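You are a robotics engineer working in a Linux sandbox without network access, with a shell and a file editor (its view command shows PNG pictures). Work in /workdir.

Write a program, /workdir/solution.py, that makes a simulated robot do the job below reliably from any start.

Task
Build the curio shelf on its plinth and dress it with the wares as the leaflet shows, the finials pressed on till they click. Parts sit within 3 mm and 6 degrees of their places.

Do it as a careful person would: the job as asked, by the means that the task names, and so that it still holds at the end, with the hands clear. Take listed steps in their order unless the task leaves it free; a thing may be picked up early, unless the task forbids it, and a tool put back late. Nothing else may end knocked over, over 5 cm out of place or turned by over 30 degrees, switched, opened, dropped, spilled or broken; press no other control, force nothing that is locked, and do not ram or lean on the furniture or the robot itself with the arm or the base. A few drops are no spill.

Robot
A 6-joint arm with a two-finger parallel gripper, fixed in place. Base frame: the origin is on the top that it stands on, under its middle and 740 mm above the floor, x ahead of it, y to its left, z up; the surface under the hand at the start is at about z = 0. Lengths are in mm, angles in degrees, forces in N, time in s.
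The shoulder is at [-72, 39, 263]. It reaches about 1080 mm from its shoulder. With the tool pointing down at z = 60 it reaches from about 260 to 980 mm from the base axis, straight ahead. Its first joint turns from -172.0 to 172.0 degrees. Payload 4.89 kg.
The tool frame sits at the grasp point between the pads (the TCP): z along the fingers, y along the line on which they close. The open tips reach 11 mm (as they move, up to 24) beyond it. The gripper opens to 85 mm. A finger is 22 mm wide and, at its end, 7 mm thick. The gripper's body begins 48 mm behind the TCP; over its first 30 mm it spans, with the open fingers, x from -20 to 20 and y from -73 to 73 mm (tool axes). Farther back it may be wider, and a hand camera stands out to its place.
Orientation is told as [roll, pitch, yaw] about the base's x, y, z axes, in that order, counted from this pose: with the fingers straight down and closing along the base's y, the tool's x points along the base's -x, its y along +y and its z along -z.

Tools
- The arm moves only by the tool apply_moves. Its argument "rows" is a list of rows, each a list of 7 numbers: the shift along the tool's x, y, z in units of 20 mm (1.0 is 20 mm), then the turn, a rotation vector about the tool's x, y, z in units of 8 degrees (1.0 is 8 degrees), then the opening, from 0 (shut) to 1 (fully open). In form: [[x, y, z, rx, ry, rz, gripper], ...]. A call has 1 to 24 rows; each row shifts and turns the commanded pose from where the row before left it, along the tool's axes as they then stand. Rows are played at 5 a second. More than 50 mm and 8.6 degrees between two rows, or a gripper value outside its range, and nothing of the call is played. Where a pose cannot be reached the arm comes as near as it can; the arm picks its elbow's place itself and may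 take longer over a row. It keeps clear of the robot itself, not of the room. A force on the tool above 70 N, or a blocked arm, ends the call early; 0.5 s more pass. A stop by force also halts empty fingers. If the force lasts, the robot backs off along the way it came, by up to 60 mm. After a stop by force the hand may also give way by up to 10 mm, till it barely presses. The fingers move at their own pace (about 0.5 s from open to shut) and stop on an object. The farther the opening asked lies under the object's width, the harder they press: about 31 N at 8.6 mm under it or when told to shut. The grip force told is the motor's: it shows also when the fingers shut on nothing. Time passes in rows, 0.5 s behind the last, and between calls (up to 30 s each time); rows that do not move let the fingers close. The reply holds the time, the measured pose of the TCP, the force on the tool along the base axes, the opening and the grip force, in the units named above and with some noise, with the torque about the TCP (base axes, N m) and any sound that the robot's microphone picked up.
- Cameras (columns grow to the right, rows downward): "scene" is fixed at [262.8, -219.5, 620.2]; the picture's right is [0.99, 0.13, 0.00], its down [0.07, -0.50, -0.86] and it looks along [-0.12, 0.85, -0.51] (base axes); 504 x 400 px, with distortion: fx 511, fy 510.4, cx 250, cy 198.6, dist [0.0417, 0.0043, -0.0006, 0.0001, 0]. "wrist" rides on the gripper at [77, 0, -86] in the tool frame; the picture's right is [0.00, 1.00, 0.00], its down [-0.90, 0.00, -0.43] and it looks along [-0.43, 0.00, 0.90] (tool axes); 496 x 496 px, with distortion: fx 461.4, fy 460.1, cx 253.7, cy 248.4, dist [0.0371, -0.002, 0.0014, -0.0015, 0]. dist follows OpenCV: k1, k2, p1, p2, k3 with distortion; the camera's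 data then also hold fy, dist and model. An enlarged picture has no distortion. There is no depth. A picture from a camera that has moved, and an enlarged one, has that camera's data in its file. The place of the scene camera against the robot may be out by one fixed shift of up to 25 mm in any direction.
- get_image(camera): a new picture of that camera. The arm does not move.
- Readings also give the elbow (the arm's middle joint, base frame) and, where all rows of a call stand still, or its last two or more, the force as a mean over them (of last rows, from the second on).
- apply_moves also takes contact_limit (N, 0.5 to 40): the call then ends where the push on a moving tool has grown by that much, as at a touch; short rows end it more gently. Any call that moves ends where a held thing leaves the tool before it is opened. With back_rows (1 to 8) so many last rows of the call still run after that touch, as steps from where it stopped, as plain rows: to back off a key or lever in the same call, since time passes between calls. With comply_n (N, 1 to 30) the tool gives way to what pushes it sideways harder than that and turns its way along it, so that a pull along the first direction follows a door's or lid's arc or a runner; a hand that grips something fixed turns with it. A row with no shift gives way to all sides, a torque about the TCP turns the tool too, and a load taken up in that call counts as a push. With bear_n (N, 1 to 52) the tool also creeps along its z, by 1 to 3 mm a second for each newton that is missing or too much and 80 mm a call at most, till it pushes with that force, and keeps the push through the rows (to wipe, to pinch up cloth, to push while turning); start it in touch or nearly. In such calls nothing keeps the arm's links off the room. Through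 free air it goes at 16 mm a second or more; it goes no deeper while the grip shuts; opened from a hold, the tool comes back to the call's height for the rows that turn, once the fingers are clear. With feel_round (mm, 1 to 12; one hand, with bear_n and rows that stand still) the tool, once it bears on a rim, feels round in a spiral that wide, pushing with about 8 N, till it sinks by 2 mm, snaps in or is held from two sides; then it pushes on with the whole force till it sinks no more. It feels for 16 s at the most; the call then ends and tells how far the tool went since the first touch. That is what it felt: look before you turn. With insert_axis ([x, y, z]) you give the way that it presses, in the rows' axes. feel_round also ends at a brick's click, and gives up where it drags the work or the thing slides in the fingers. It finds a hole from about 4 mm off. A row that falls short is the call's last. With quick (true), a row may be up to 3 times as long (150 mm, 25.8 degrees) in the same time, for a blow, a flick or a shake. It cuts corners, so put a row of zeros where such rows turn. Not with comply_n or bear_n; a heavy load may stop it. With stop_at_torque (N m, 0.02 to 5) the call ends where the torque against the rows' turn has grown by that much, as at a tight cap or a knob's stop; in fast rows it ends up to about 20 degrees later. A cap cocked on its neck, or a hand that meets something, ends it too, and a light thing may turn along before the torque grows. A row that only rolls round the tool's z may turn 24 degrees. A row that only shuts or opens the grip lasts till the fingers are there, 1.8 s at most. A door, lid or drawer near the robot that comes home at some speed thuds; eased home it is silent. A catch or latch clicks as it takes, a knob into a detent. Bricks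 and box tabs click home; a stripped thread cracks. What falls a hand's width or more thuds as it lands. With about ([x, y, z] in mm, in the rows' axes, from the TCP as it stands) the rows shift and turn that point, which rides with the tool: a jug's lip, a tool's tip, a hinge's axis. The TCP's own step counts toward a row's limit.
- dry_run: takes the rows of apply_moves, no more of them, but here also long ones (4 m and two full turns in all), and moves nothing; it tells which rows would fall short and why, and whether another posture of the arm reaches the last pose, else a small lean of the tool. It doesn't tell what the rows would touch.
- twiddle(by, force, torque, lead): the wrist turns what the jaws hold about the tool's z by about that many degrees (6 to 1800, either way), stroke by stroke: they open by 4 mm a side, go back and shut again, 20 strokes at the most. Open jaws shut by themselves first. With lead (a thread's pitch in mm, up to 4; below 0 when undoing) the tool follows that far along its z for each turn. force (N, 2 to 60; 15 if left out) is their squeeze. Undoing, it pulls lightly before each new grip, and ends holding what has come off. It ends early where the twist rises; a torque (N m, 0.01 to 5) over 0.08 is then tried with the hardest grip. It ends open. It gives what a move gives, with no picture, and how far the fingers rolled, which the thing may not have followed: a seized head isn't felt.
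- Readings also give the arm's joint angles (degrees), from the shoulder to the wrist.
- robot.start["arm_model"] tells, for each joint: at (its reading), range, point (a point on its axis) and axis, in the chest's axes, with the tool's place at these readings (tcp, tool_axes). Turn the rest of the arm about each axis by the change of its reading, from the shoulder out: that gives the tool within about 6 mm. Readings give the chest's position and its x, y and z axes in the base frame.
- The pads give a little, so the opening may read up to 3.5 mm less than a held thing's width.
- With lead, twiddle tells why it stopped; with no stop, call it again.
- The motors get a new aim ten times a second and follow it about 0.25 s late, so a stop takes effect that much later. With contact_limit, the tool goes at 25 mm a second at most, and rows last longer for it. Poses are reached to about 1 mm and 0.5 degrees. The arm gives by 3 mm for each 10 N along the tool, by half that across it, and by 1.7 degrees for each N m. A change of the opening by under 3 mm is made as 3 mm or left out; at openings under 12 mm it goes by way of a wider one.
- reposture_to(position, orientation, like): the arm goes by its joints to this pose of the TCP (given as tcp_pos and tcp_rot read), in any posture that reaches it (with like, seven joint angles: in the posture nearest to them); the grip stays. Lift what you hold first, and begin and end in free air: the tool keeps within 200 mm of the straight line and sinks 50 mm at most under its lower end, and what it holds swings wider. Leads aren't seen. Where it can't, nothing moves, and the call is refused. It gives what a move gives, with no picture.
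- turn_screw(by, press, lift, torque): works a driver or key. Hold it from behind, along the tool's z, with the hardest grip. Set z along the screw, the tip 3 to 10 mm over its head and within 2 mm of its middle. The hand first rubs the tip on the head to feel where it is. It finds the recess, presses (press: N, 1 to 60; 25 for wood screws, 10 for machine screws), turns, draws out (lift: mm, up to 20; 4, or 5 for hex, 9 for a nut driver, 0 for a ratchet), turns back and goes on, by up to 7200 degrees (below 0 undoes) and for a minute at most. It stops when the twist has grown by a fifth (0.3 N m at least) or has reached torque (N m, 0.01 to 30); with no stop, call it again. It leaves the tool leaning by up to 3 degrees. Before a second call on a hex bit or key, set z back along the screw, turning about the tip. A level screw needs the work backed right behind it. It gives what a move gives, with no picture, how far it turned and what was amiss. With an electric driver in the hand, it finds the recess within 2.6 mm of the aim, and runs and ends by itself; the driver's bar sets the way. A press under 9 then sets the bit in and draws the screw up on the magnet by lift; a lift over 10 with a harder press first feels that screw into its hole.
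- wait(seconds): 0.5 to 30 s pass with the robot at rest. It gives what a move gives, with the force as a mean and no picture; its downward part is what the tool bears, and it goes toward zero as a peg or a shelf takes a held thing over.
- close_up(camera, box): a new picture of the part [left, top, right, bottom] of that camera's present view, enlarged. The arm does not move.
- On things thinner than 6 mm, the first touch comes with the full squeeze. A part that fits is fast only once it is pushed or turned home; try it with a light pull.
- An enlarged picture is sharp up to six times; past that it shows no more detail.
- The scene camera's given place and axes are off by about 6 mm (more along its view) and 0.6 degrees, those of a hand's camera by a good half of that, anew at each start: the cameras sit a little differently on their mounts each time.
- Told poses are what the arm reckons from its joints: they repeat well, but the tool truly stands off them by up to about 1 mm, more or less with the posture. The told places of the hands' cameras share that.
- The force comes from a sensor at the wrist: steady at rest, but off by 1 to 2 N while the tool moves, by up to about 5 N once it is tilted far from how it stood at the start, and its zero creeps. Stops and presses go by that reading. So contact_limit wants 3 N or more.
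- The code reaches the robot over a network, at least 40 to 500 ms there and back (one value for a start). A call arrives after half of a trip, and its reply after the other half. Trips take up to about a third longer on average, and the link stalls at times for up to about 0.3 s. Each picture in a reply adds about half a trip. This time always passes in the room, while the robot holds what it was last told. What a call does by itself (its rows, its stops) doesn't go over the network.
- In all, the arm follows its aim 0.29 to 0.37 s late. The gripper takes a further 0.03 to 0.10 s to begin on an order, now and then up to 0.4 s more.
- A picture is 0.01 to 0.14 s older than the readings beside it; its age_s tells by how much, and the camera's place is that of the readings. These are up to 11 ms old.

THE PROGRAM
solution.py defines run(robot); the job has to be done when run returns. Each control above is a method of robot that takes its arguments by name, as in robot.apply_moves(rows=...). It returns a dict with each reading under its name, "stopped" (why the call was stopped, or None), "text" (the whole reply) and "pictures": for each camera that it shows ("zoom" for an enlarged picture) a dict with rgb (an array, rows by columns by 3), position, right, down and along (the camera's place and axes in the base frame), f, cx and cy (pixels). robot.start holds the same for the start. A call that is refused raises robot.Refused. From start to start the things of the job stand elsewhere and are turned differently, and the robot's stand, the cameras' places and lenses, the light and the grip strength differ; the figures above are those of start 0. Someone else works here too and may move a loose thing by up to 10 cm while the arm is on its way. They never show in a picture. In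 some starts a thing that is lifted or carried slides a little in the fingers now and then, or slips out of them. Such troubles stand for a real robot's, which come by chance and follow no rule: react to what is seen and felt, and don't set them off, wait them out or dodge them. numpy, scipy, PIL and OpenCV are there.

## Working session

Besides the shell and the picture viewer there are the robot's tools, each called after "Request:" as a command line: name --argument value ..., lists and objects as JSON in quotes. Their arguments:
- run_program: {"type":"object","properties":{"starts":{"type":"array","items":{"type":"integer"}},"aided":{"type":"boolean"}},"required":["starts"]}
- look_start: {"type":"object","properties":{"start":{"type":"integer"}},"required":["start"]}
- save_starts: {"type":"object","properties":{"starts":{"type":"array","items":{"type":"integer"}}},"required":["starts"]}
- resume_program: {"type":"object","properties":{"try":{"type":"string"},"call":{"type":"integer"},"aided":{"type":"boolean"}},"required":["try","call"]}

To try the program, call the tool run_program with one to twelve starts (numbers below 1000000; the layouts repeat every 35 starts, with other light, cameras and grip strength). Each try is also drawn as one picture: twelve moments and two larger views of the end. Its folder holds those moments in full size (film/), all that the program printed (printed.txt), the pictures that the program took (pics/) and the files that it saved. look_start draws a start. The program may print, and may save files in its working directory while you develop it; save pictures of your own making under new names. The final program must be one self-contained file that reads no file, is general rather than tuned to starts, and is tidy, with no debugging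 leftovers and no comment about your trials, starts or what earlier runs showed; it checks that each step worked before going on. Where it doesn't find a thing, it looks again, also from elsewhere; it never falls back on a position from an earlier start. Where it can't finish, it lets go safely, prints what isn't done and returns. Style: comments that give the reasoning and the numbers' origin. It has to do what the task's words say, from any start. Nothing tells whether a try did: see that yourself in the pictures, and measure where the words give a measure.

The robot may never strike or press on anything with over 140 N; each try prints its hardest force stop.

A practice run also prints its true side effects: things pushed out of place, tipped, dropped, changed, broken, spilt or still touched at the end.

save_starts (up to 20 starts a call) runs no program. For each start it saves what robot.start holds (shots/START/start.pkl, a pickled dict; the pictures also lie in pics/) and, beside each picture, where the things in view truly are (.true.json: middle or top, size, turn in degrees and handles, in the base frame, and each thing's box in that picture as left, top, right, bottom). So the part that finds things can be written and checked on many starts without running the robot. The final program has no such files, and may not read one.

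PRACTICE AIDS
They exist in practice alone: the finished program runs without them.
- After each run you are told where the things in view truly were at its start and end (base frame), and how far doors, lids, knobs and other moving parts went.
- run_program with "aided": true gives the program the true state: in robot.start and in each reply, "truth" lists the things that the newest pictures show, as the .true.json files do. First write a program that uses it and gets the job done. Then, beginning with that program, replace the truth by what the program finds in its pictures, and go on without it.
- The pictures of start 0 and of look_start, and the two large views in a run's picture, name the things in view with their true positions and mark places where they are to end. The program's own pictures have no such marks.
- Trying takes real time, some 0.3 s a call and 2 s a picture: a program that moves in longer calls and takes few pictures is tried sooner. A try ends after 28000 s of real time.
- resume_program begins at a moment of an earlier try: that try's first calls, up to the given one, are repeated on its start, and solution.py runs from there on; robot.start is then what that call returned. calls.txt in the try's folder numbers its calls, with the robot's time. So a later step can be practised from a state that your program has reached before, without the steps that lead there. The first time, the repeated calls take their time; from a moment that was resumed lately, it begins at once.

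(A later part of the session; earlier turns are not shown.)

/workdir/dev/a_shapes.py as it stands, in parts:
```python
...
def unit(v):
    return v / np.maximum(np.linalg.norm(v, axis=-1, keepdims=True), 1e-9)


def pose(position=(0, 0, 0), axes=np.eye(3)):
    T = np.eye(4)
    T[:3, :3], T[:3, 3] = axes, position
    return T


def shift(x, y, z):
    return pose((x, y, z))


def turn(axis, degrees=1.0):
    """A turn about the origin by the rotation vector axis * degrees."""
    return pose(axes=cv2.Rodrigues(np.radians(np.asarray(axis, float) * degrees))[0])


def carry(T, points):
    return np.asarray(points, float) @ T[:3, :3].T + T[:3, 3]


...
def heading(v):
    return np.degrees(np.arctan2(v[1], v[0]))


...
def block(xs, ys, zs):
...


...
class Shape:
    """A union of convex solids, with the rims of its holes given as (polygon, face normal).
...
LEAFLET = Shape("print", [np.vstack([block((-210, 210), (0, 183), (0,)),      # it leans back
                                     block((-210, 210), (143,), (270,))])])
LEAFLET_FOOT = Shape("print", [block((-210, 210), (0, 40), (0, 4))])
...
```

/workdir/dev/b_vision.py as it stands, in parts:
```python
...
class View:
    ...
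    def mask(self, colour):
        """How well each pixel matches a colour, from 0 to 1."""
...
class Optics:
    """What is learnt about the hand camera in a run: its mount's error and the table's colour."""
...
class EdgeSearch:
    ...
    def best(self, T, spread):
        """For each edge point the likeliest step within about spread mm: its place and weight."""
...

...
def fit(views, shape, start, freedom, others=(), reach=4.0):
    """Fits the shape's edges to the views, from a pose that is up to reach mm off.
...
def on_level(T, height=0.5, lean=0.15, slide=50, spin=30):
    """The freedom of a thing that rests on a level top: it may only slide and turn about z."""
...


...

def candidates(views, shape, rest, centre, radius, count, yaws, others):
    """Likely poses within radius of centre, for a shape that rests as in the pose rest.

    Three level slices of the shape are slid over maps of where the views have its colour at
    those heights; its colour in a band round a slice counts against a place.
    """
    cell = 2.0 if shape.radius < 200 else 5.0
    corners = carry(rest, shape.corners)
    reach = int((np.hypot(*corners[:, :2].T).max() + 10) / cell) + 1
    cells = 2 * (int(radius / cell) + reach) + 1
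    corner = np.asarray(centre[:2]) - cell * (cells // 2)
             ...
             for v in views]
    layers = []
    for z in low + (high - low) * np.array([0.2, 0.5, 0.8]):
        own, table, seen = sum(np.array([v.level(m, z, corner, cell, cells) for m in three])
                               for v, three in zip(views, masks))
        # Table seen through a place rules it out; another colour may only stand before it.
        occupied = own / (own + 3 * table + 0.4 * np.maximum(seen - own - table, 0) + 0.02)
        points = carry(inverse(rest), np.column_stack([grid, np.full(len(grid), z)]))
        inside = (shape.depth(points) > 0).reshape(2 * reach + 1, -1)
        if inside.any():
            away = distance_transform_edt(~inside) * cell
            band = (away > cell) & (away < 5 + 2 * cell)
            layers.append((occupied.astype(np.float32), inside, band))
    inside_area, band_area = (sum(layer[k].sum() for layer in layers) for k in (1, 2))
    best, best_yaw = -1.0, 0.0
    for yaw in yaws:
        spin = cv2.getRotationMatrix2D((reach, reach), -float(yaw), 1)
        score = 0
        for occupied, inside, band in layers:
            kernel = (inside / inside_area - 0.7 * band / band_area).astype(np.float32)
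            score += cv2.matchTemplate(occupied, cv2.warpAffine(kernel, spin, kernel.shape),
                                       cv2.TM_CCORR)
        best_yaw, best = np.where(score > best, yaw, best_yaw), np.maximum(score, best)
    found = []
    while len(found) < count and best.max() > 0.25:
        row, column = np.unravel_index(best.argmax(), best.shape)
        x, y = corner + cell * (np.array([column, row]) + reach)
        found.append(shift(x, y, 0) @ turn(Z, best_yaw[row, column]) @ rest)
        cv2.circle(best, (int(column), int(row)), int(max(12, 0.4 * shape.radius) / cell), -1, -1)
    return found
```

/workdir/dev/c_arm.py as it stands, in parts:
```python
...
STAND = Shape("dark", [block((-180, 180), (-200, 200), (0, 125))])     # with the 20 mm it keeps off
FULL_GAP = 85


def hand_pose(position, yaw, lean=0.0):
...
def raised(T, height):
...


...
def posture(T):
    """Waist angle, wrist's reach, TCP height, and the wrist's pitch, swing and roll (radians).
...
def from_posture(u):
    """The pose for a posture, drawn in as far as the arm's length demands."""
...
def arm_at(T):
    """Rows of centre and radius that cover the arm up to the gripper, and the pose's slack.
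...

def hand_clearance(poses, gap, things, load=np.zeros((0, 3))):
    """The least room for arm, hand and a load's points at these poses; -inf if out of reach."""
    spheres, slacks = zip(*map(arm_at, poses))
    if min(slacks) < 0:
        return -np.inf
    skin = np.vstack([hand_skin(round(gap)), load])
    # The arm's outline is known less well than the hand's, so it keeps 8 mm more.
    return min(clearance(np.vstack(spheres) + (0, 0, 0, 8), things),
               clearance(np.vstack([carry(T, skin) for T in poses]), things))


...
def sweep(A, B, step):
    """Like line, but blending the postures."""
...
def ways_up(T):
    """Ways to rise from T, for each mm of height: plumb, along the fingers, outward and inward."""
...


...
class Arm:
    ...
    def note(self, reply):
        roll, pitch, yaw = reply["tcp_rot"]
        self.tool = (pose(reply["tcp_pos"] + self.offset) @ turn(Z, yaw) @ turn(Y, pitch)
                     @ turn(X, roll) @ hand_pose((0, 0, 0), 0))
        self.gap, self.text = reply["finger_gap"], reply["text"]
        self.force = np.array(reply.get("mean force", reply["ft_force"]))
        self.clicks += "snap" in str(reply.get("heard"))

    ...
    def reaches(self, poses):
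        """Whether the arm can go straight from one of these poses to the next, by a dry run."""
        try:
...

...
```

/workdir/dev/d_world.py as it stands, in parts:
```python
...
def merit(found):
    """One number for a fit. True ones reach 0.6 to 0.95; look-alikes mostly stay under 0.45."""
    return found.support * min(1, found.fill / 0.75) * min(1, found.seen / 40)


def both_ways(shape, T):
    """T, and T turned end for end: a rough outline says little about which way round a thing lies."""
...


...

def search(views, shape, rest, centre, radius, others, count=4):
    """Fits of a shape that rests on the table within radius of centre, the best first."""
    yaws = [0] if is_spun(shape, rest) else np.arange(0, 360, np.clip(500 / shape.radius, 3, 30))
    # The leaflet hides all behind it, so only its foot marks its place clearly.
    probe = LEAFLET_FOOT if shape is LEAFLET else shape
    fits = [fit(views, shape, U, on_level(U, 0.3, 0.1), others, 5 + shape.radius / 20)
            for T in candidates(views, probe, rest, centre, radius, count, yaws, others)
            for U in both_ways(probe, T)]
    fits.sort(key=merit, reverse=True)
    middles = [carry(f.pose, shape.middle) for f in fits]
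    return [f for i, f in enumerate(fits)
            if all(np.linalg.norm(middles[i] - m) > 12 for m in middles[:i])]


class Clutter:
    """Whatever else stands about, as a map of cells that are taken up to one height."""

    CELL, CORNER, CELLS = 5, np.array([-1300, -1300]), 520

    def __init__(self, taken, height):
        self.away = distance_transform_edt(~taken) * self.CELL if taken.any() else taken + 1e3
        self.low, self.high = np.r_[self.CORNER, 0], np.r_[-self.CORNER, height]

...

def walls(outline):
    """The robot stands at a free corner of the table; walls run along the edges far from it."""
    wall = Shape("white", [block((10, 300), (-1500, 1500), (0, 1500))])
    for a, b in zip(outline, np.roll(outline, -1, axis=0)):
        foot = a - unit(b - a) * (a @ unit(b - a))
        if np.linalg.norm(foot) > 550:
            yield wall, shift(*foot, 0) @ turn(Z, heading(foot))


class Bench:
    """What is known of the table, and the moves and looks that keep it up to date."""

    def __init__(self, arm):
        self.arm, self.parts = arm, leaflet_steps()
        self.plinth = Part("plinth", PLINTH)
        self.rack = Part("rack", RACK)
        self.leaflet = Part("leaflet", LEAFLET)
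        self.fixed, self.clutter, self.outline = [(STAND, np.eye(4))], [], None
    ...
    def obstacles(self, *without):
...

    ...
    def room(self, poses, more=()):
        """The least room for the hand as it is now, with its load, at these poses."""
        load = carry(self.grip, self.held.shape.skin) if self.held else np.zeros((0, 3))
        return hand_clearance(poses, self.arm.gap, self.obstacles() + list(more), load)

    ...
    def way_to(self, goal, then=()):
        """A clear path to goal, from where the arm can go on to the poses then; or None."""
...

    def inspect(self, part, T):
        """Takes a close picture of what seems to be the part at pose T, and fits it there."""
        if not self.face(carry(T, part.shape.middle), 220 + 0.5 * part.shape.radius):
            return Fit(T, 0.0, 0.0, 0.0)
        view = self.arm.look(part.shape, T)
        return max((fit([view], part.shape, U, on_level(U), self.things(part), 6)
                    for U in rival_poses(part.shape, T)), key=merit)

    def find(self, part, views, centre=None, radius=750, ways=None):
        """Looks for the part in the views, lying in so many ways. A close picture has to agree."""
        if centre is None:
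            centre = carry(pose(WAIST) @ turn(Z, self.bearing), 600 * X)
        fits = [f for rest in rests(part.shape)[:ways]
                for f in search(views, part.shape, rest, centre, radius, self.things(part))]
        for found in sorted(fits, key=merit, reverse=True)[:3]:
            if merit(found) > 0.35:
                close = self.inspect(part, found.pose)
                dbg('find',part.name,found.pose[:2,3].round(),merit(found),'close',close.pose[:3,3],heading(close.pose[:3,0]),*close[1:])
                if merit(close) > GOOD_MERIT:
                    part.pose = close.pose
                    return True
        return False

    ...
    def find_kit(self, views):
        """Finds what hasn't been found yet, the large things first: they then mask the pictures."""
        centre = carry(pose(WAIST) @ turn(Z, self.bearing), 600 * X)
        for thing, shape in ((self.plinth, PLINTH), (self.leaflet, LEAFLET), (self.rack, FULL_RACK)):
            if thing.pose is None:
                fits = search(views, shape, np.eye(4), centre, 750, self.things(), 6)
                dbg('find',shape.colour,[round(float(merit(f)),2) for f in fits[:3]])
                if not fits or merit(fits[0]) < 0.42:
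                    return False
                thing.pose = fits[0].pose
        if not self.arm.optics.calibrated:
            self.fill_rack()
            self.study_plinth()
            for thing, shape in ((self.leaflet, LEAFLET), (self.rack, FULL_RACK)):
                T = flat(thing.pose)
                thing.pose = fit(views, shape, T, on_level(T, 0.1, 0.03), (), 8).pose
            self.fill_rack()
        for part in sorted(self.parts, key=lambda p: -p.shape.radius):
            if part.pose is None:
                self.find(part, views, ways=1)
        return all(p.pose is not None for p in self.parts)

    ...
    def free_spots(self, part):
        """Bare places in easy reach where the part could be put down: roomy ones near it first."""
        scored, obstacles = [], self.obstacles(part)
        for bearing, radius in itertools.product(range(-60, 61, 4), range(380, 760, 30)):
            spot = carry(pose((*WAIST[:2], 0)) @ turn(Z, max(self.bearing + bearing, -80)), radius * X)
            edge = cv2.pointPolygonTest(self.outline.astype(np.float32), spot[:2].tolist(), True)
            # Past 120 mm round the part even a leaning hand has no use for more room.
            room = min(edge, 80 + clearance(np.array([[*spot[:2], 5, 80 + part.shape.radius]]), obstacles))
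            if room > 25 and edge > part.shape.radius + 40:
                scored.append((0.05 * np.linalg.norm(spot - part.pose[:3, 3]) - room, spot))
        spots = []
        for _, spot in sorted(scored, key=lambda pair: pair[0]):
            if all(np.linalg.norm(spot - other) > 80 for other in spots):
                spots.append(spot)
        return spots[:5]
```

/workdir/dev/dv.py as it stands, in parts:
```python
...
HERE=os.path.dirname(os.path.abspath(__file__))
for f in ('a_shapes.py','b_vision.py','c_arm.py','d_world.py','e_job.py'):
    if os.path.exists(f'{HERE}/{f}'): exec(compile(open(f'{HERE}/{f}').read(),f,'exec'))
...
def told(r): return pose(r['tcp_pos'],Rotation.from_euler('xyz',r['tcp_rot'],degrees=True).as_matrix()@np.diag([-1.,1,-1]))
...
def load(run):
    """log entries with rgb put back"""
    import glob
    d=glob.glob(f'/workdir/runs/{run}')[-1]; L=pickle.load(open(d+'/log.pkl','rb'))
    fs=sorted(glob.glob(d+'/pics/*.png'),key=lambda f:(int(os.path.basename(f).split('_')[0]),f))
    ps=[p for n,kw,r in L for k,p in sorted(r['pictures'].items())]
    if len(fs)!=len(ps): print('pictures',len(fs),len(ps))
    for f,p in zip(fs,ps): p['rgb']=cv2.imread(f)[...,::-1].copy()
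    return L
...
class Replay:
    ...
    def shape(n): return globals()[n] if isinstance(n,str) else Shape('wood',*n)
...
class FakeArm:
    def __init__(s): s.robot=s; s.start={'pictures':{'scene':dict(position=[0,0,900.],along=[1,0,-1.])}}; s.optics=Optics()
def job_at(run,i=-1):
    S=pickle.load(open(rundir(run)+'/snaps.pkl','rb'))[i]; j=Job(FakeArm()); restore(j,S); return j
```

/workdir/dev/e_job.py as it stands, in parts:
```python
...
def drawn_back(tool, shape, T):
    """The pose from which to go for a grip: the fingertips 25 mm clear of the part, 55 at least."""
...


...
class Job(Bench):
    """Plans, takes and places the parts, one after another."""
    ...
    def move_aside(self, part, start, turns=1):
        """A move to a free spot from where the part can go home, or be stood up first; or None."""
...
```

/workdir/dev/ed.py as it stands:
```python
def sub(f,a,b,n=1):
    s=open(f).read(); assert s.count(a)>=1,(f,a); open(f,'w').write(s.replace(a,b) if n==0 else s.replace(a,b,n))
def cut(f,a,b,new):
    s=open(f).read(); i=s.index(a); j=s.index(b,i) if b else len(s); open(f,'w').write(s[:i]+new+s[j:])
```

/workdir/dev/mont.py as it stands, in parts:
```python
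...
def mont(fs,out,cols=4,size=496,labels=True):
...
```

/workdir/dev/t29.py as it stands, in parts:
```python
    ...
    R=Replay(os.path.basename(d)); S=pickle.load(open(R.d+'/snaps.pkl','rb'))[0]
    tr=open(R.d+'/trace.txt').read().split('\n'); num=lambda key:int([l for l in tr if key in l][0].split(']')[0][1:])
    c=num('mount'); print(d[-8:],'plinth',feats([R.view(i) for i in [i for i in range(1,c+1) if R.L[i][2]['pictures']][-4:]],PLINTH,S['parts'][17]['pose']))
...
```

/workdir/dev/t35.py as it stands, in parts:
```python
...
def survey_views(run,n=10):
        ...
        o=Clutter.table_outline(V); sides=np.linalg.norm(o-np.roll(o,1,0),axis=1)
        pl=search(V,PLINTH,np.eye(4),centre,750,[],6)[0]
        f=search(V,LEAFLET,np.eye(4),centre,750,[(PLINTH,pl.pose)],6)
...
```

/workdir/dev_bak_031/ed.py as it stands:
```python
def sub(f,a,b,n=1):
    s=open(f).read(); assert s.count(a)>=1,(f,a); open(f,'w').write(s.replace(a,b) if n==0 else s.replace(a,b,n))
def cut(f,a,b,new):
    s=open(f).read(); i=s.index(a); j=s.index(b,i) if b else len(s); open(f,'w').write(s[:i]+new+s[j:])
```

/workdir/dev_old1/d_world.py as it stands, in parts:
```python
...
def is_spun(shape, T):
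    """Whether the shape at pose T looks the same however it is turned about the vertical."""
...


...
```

```bash
cd /workdir/dev; cat > t36.py <<'E'
from dv import *
import glob,re
for d in sorted(sum([glob.glob('/workdir/runs/%s*'%a) for a in sys.argv[1:]],[])):
    L=pickle.load(open(d+'/log.pkl','rb')); T=open(d+'/trace.txt').read().split('\n')
    groups=[]; name=''
    for i,l in enumerate(T):
        if '==' in l: name=l.split('==')[1].split('[')[0]
        if ' press ' in l:
            c=int(l[1:l.index(']')])
            if groups and groups[-1][1][-1]==c-1: groups[-1][1].append(c)
            else: groups.append((name,[c]))
    for name,cs in groups:
        r0=L[cs[0]-1][2]; A=told(r0); out=[]
        r=L[cs[-1]][2]; B=told(r); M=np.array(r['moment'])-np.array(r0['moment']); F=np.array(r['ft_force'])
        tips=[np.array([0,s*46.2,11]) for s in (1,-1)]; hi=max(tips,key=lambda t:carry(A,t)[2]); lo=min(tips,key=lambda t:carry(A,t)[2])
        out=unit((carry(A,hi)-carry(A,lo))*(1,1,0)); side=np.cross(Z,out)
        dh=carry(B,hi)-carry(A,hi); dl=carry(B,lo)-carry(A,lo)
        m=-M@side*1000
        print(os.path.basename(d),name,'click' if 'snap' in str(r.get('heard')) else 'NO   ','n',len(cs),'F %.0f F1~%.0f'%(F[2],(F[2]+m/45)/2),'tip out %.1f side %.1f down %.1f'%(dh@out,dh@side,-dh[2]-3),'other down %.1f'%(-dl[2]-3),'Fout %.1f Fside %.1f'%(F@out,F@side))
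E
python3 t36.py 031 032
```

```text
031_start0  left finial home  click n 12 F 31 F1~28 tip out -1.2 side -0.4 down 1.6 other down 4.1 Fout 2.8 Fside 0.1
031_start0  right finial home  click n 13 F 25 F1~20 tip out 2.3 side 0.9 down 1.2 other down 4.4 Fout -0.2 Fside -1.8
031_start4  left finial home  click n 9 F 21 F1~20 tip out 0.9 side 1.0 down 2.2 other down 4.5 Fout 0.5 Fside -1.7
031_start4  right finial home  click n 9 F 19 F1~15 tip out 0.7 side -0.5 down 1.6 other down 3.7 Fout 0.6 Fside 1.8
031_start5  left finial home  click n 9 F 24 F1~22 tip out -0.1 side 0.1 down 0.9 other down 3.0 Fout 1.4 Fside 1.8
031_start5  right finial home  click n 9 F 21 F1~18 tip out 1.9 side -0.0 down 0.2 other down 2.7 Fout -0.6 Fside 0.1
032_start10  left finial home  click n 11 F 26 F1~25 tip out 0.2 side 0.9 down 2.4 other down 4.6 Fout 0.9 Fside -1.6
032_start10  right finial home  NO    n 16 F 41 F1~28 tip out 1.8 side -2.1 down 2.4 other down 5.4 Fout -2.0 Fside 3.1
032_start10  right finial home  NO    n 16 F 43 F1~29 tip out 2.4 side -2.0 down 1.4 other down 4.4 Fout -2.2 Fside 4.0
032_start10  right finial home  click n 11 F 24 F1~20 tip out 1.3 side -1.0 down 1.3 other down 4.0 Fout 0.7 Fside 2.3
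032_start13  left finial home  click n 11 F 25 F1~24 tip out -0.3 side 0.6 down 2.8 other down 5.0 Fout 0.9 Fside -1.0
032_start13  right finial home  NO    n 16 F 37 F1~25 tip out 3.3 side 0.1 down 2.2 other down 5.8 Fout -2.9 Fside 0.4
032_start13  right finial home  NO    n 16 F 37 F1~26 tip out 3.8 side -0.4 down 2.2 other down 5.4 Fout -2.8 Fside 0.2
032_start13  right finial home  click n 9 F 14 F1~11 tip out 1.4 side -0.3 down 2.1 other down 4.0 Fout 0.1 Fside 1.1
032_start14  left finial home  click n 12 F 28 F1~23 tip out 1.7 side 1.9 down 0.8 other down 3.8 Fout 1.7 Fside -2.2
032_start16  left finial home  click n 12 F 33 F1~31 tip out -0.2 side 0.4 down 0.9 other down 3.7 Fout 2.1 Fside 0.5
032_start16  right finial home  NO    n 16 F 39 F1~27 tip out 3.1 side 0.7 down 0.9 other down 4.3 Fout -3.2 Fside -1.0
032_start16  right finial home  NO    n 16 F 37 F1~26 tip out 3.6 side -0.1 down 1.6 other down 4.8 Fout -3.0 Fside -0.1
032_start16  right finial home  click n 9 F 16 F1~15 tip out 1.5 side 0.2 down 2.1 other down 4.4 Fout -0.5 Fside -2.0
032_start3  left finial home  click n 7 F 14 F1~15 tip out -1.1 side -0.2 down 2.0 other down 3.4 Fout 0.9 Fside 0.6
032_start3  right finial home  NO    n 16 F 39 F1~26 tip out 3.7 side 0.8 down 1.7 other down 4.9 Fout -0.9 Fside -1.3
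032_start3  right finial home  NO    n 16 F 38 F1~25 tip out 3.3 side 1.1 down 1.9 other down 5.3 Fout -0.3 Fside -0.4
032_start3  right finial home  click n 12 F 24 F1~18 tip out 2.7 side 0.3 down 2.5 other down 5.1 Fout 2.0 Fside -1.2
032_start7  left finial home  click n 12 F 30 F1~27 tip out -0.1 side -0.0 down 1.9 other down 4.6 Fout 2.2 Fside 0.0
032_start7  right finial home  NO    n 16 F 36 F1~25 tip out 2.8 side 0.8 down 1.5 other down 4.7 Fout -1.7 Fside -1.4
032_start7  right finial home  NO    n 16 F 36 F1~25 tip out 2.7 side 0.3 down 1.2 other down 4.4 Fout -1.2 Fside -1.3
032_start7  right finial home  NO    n 16 F 37 F1~26 tip out 2.5 side 0.2 down 1.4 other down 4.8 Fout -1.5 Fside -1.6
032_start7  right finial home  click n 12 F 24 F1~19 tip out 2.2 side -0.1 down 1.9 other down 4.7 Fout 0.5 Fside -0.7
```

```bash
cd /workdir/dev; python3 - <<'E'
from ed import *
sub('dv.py',"s.optics=Optics()\ndef job_at","s.optics=Optics()\n    def reaches(s,poses): return True\ndef job_at")
E
cat > t37.py <<'E'
from dv import *
j=job_at('032_start14',-1); part=j.parts[14]; print(part.name)
grip,goal=j.move_aside(part,part.pose); tool=part.pose@grip.hold; back=drawn_back(tool,part.shape,part.pose)
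print('aim',j.arm.aim[:3,3],np.degrees(posture(j.arm.aim)[[0,3,4,5]]),'gap',j.arm.gap,'back',back[:3,3],np.degrees(posture(back)[[0,3,4,5]]),j.room([back]),arm_at(back)[1])
for i,w in enumerate(ways_up(back)):
    print(i,[ (round(float(j.room([shift(*h*w)@back])),0),round(float(arm_at(shift(*h*w)@back)[1]))) for h in range(0,400,40)])
print(j.way_to(back) is not None)
for h in range(0,400,50):
    tops=[from_posture(posture(raised(T,max(0,back[2,3]+h-T[2,3])))) for T in (j.arm.aim,back)]
    print(h,[round(float(j.room([T]))) if np.isfinite(j.room([T])) else 'X%d'%arm_at(T)[1] for T in sweep(*tops,30)])
E
python3 t37.py; python3 top.py -1 032_start14
```

```text
right finial
aim [ 138.   -370.31  327.43] [-98.84   0.    90.   -20.96] gap 30.4 back [ 103.32 -491.5    58.76] [-115.33   45.54   61.51   25.09] 13.509186497634005 8.362031756243141
0 [(14.0, 8), (-inf, -8), (-inf, -16), (-inf, -17), (-inf, -19), (-inf, -16), (-inf, -15), (-inf, -12), (-inf, -7), (-inf, -1)]
1 [(14.0, 8), (-inf, -5), (-inf, -11), (-inf, -8), (40.0, 2), (40.0, 23), (40.0, 20), (-inf, -35), (-inf, -91), (-inf, -149)]
2 [(14.0, 8), (2.0, 3), (-12.0, 2), (-1.0, 4), (13.0, 7), (40.0, 13), (40.0, 22), (40.0, 36), (40.0, 38), (40.0, 5)]
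3 [(14.0, 8), (-inf, -18), (-inf, -30), (-inf, -39), (-inf, -44), (-inf, -50), (-inf, -57), (-inf, -62), (-inf, -57), (-inf, -43)]
False
0 [40, 40, 40, 40, 40, 'X0', 'X-4', 'X-7', 'X-8', 'X-8', 'X-6', 14]
50 [40, 40, 40, 40, 40, 40, 'X-4', 'X-8', 'X-11', 'X-12', 'X-12', 'X-10']
100 [40, 40, 40, 40, 40, 'X0', 'X-4', 'X-7', 'X-10', 'X-13', 'X-15', 'X-17']
150 [40, 40, 40, 40, 40, 40, 'X-2', 'X-6', 'X-10', 'X-11', 'X-15', 'X-18']
200 [40, 40, 40, 40, 40, 40, 'X-1', 'X-4', 'X-6', 'X-11', 'X-14', 'X-16']
250 [40, 40, 40, 40, 40, 40, 40, 'X0', 'X-4', 'X-7', 'X-9', 'X-14']
300 [40, 40, 40, 40, 40, 40, 40, 40, 40, 40, 'X-4', 'X-9']
350 [40, 40, 40, 40, 40, 40, 40, 40, 40, 40, 40, 'X-2']
```

```bash
cd /workdir/dev; time python3 t35.py 032_start15 032_start8 032_start3 032_start6 032_start10 032_start12 032_start13 032_start14 032_start16
```

```text
032_start15 10 b -3 [0.13 0.29] [ 841. 1131.] plinth 0.71 [(0.02, np.float64(0.13), 0.11, [922.0, -447.0], 42), (0.01, np.float64(0.51), 0.02, [947.0, -363.0], -135)]
032_start8 10 b 77 [0.35 0.4 ] [1149.  816.] plinth 0.64 [(0.78, np.float64(0.78), 0.89, [62.0, 758.0], 45), (0.47, np.float64(0.47), 0.86, [-119.0, 1117.0], -156)]
032_start3 10 b -17 [0.21 0.35] [ 806. 1089.] plinth 0.84 [(0.71, np.float64(0.71), 0.91, [649.0, 39.0], -47), (0.02, np.float64(0.2), 0.07, [674.0, 63.0], 134)]
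032_start6 10 b -65 [0.12 0.23] [1130.  805.] plinth 0.84 [(0.58, np.float64(0.58), 0.84, [482.0, -529.0], -96), (0.55, np.float64(0.55), 0.81, [712.0, -593.0], -105)]
032_start10 10 b 69 [0.13 0.26] [1132.  801.] plinth 0.81 [(0.78, np.float64(0.78), 0.86, [65.0, 755.0], 45), (0.36, np.float64(0.36), 0.9, [-14.0, 1062.0], 3)]
032_start12 8 b -87 [0.16 0.25] [1090.  795.] plinth 0.81 [(0.73, np.float64(0.73), 0.93, [495.0, -553.0], -89), (0.55, np.float64(0.68), 0.6, [682.0, -340.0], -90)]
032_start13 8 b -78 [0.15 0.29] [1140.  800.] plinth 0.85 [(0.72, np.float64(0.72), 0.79, [495.0, -631.0], -90), (0.23, np.float64(0.23), 0.89, [767.0, -822.0], -149)]
032_start14 8 b -73 [0.11 0.21] [1134.  806.] plinth 0.82 [(0.71, np.float64(0.71), 0.88, [494.0, -523.0], -91), (0.49, np.float64(0.49), 0.92, [494.0, -604.0], -91)]
032_start16 10 b -65 [0.14 0.26] [1125.  795.] plinth 0.75 [(0.74, np.float64(0.74), 0.8, [467.0, -492.0], -86), (0.48, np.float64(0.48), 0.85, [473.0, -573.0], -86)]
real	0m48.465s
user	1m7.065s
sys	0m1.557s
```

```bash
cd /workdir/dev; cat > t38.py <<'E'
from t35 import *
V,op,L,b=survey_views(sys.argv[1])
ims=[]
for v in V:
    im=v.rgb[...,::-1].copy(); m=v.mask('print')>0.5
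    c,_=cv2.findContours(m.astype(np.uint8),0,1); cv2.drawContours(im,c,-1,(255,0,255),2); ims.append(im)
mont(ims,'../v/a.png',4,400)
E
python3 t38.py 032_start15
```

```text
(no output)
```

View /workdir/v/a.png

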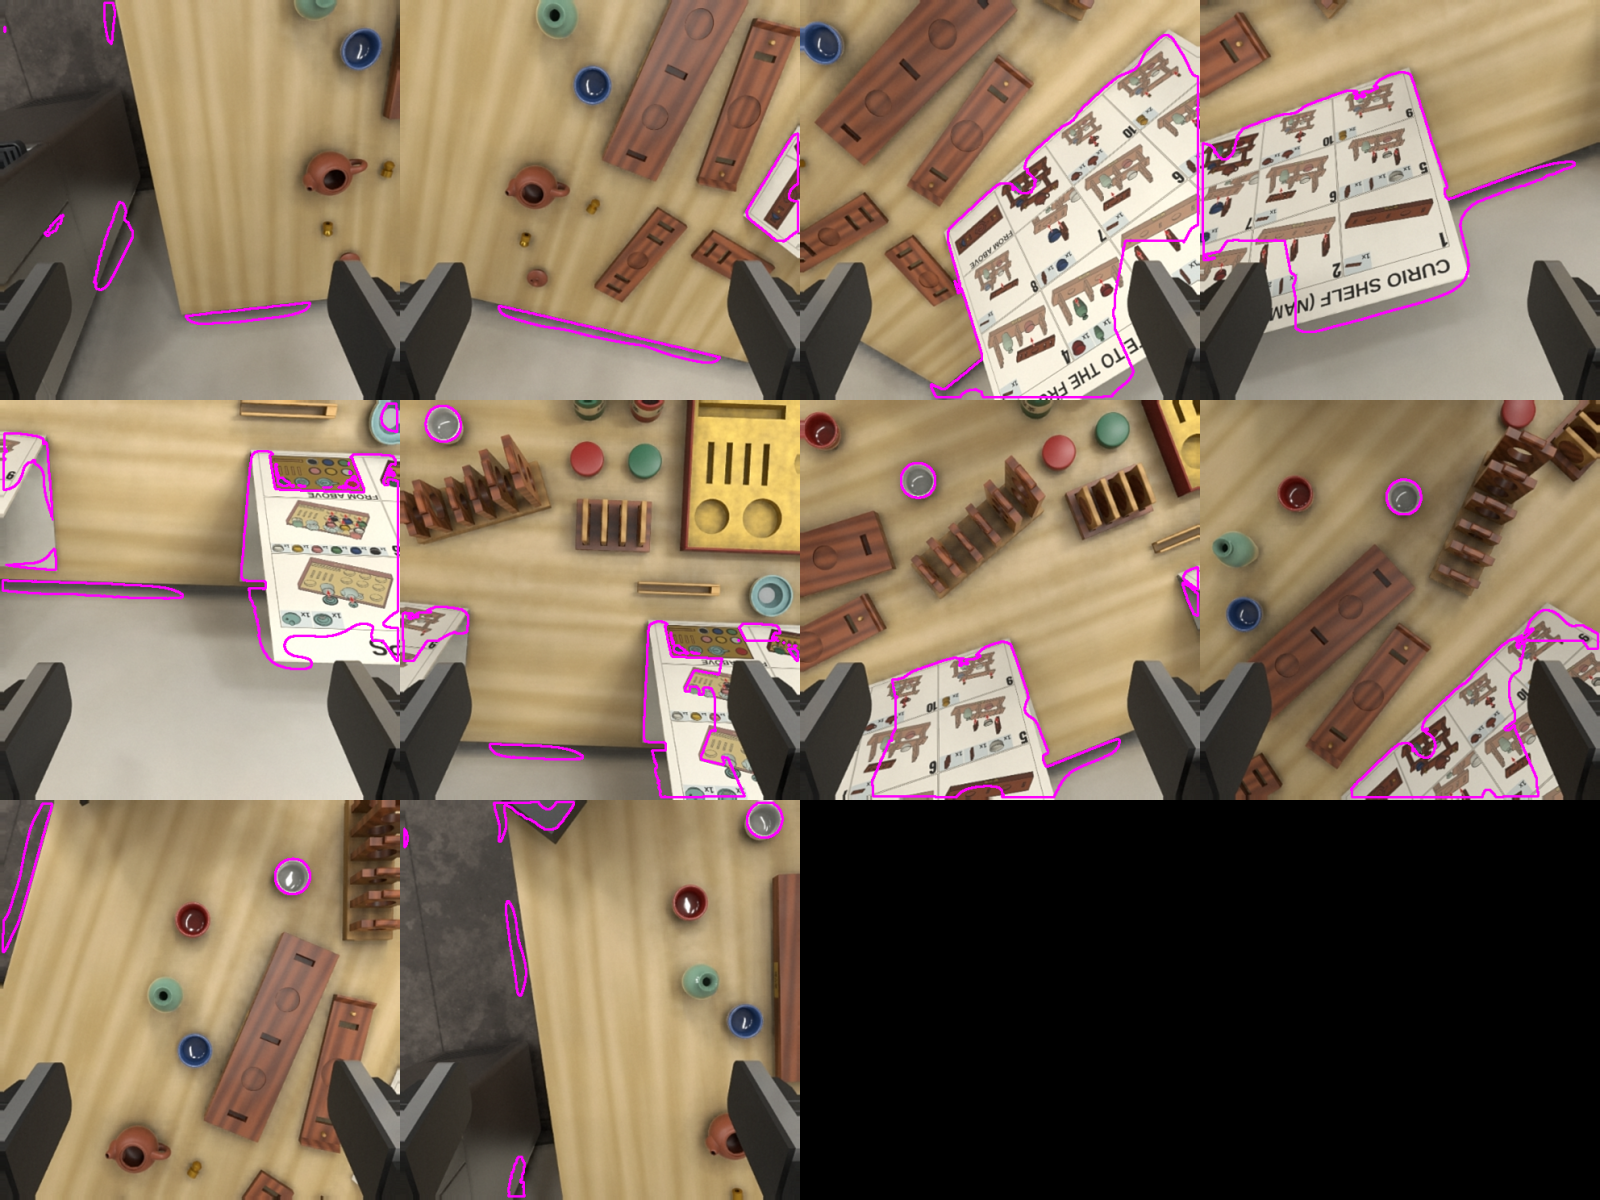

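```bash
cd /workdir/dev; python3 - <<'E'
from ed import *
# ---- candidates only on the table
sub('b_vision.py','''def candidates(views, shape, rest, centre, radius, count, yaws, others):
    """Likely poses within radius of centre, for a shape that rests as in the pose rest.
''','''def inside(outline, point):
    """How far a point lies within an outline, seen from above."""
    return cv2.pointPolygonTest(outline.astype(np.float32), np.asarray(point)[:2].tolist(), True)


def candidates(views, shape, rest, centre, radius, yaws, others):
    """Yields likely poses within radius of centre, for a shape that rests as in the pose rest.
''')
s=open('b_vision.py').read(); i=s.index('def candidates'); t=s[i:]
t=t.replace('inside = (shape','body = (shape').replace('if inside.any()','if body.any()').replace('~inside','~body').replace('np.float32), inside, band','np.float32), body, band').replace('inside_area','body_area').replace('occupied, inside, band','occupied, body, band').replace('(inside / ','(body / ')
t=t.replace('''    found = []
    while len(found) < count and best.max() > 0.25:''','''    while best.max() > 0.25:''').replace('''        found.append(shift(x, y, 0) @ turn(Z, best_yaw[row, column]) @ rest)''','''        yield shift(x, y, 0) @ turn(Z, best_yaw[row, column]) @ rest''').replace("    return found\n","")
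open('b_vision.py','w').write(s[:i]+t)
cut('d_world.py','def search(views','class Clutter','')
sub('d_world.py','''    def inspect(self, part, T):''','''    def search(self, views, shape, rest, centre, radius, others, count=4):
        """Fits of a shape that rests on the table within radius of centre, the best first."""
        yaws = [0] if is_spun(shape, rest) else np.arange(0, 360, np.clip(500 / shape.radius, 3, 30))
        # The leaflet hides all behind it, so only its foot marks its place clearly.
        probe = LEAFLET_FOOT if shape is LEAFLET else shape
        likely = (T for T in candidates(views, probe, rest, centre, radius, yaws, others)
                  if inside(self.outline, T[:3, 3]) > 0.2 * probe.radius - 5)
        fits = [fit(views, shape, U, on_level(U, 0.3, 0.1), others, 5 + shape.radius / 20)
                for T in itertools.islice(likely, count) for U in both_ways(probe, T)]
        fits.sort(key=merit, reverse=True)
        middles = [carry(f.pose, shape.middle) for f in fits]
        return [f for i, f in enumerate(fits)
                if all(np.linalg.norm(middles[i] - m) > 12 for m in middles[:i])]

    def inspect(self, part, T):''')
sub('d_world.py','for f in search(views','for f in self.search(views')
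sub('d_world.py','fits = search(views','fits = self.search(views')
sub('d_world.py',"edge = cv2.pointPolygonTest(self.outline.astype(np.float32), spot[:2].tolist(), True)","edge = inside(self.outline, spot)")
cut('d_world.py','def walls(','class Bench','''def walls(outline):
    """What the arm keeps out of, round the table.

    The robot stands at a free corner, and walls run along the edges far from it. Furniture may
    stand beyond the other two; next to the robot, whose own links need the room, there is none.
    """
    wall = Shape("white", [block((10, 300), (-1500, 1500), (0, 1500))])
    furniture = Shape("dark", [block((150, 600), (450 * way, 1500 * way), (0, 1500)) for way in (1, -1)])
    for a, b in zip(outline, np.roll(outline, -1, axis=0)):
        foot = a - unit(b - a) * (a @ unit(b - a))
        yield (wall if np.linalg.norm(foot) > 550 else furniture,
               shift(*foot, 0) @ turn(Z, heading(foot - outline.mean(0) + unit(b - a) * (
                   (outline.mean(0) - foot) @ unit(b - a)))))


''')
cut('d_world.py','''    for a, b in zip(outline, np.roll(outline, -1, axis=0)):
        foot = a - unit(b - a) * (a @ unit(b - a))
        yield (wall''','class Bench','''    for a, b in zip(outline, np.roll(outline, -1, axis=0)):
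        out = unit((a + b) / 2 - outline.mean(0))
        yield wall if a @ out > 550 else furniture, turn(Z, heading(out)) @ shift(a @ out, 0, 0)


''')
sub('d_world.py','''        load = carry(self.grip, self.held.shape.skin) if self.held else np.zeros((0, 3))
        return hand_clearance(poses, self.arm.gap, self.obstacles() + list(more), load)''','''        load = carry(self.grip, self.held.shape.skin) if self.held else NO_LOAD
        gap = self.arm.gap if self.held else self.arm.opening
        return hand_clearance(poses, gap, self.obstacles() + list(more), load)''')
sub('c_arm.py','load=np.zeros((0, 3))','load=NO_LOAD')
sub('c_arm.py','FULL_GAP = 85\n','FULL_GAP = 85\nNO_LOAD = np.zeros((0, 3))\n')
sub('t35.py','pl=search(V','j=Job(FakeArm()); j.outline=o; search=j.search; pl=search(V')
E
time python3 t35.py 032_start15 032_start8 032_start6  032_start12
```

```text
032_start15 10 b -3 [0.13 0.29] [ 841. 1131.] plinth 0.71 [(0.76, np.float64(0.76), 0.9, [637.0, 29.0], -48), (0.57, np.float64(0.57), 0.89, [691.0, -32.0], -48)]
032_start8 10 b 77 [0.35 0.4 ] [1149.  816.] plinth 0.64 [(0.78, np.float64(0.78), 0.89, [62.0, 758.0], 45), (0.54, np.float64(0.54), 0.88, [125.0, 820.0], 45)]
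032_start6 10 b -65 [0.12 0.23] [1130.  805.] plinth 0.84 [(0.58, np.float64(0.58), 0.84, [482.0, -529.0], -96), (0.41, np.float64(0.41), 0.82, [622.0, -864.0], -36)]
032_start12 8 b -87 [0.16 0.25] [1090.  795.] plinth 0.81 [(0.73, np.float64(0.73), 0.93, [495.0, -553.0], -89), (0.43, np.float64(0.43), 0.91, [497.0, -629.0], -88)]
real	0m19.796s
user	0m28.541s
sys	0m0.643s
```

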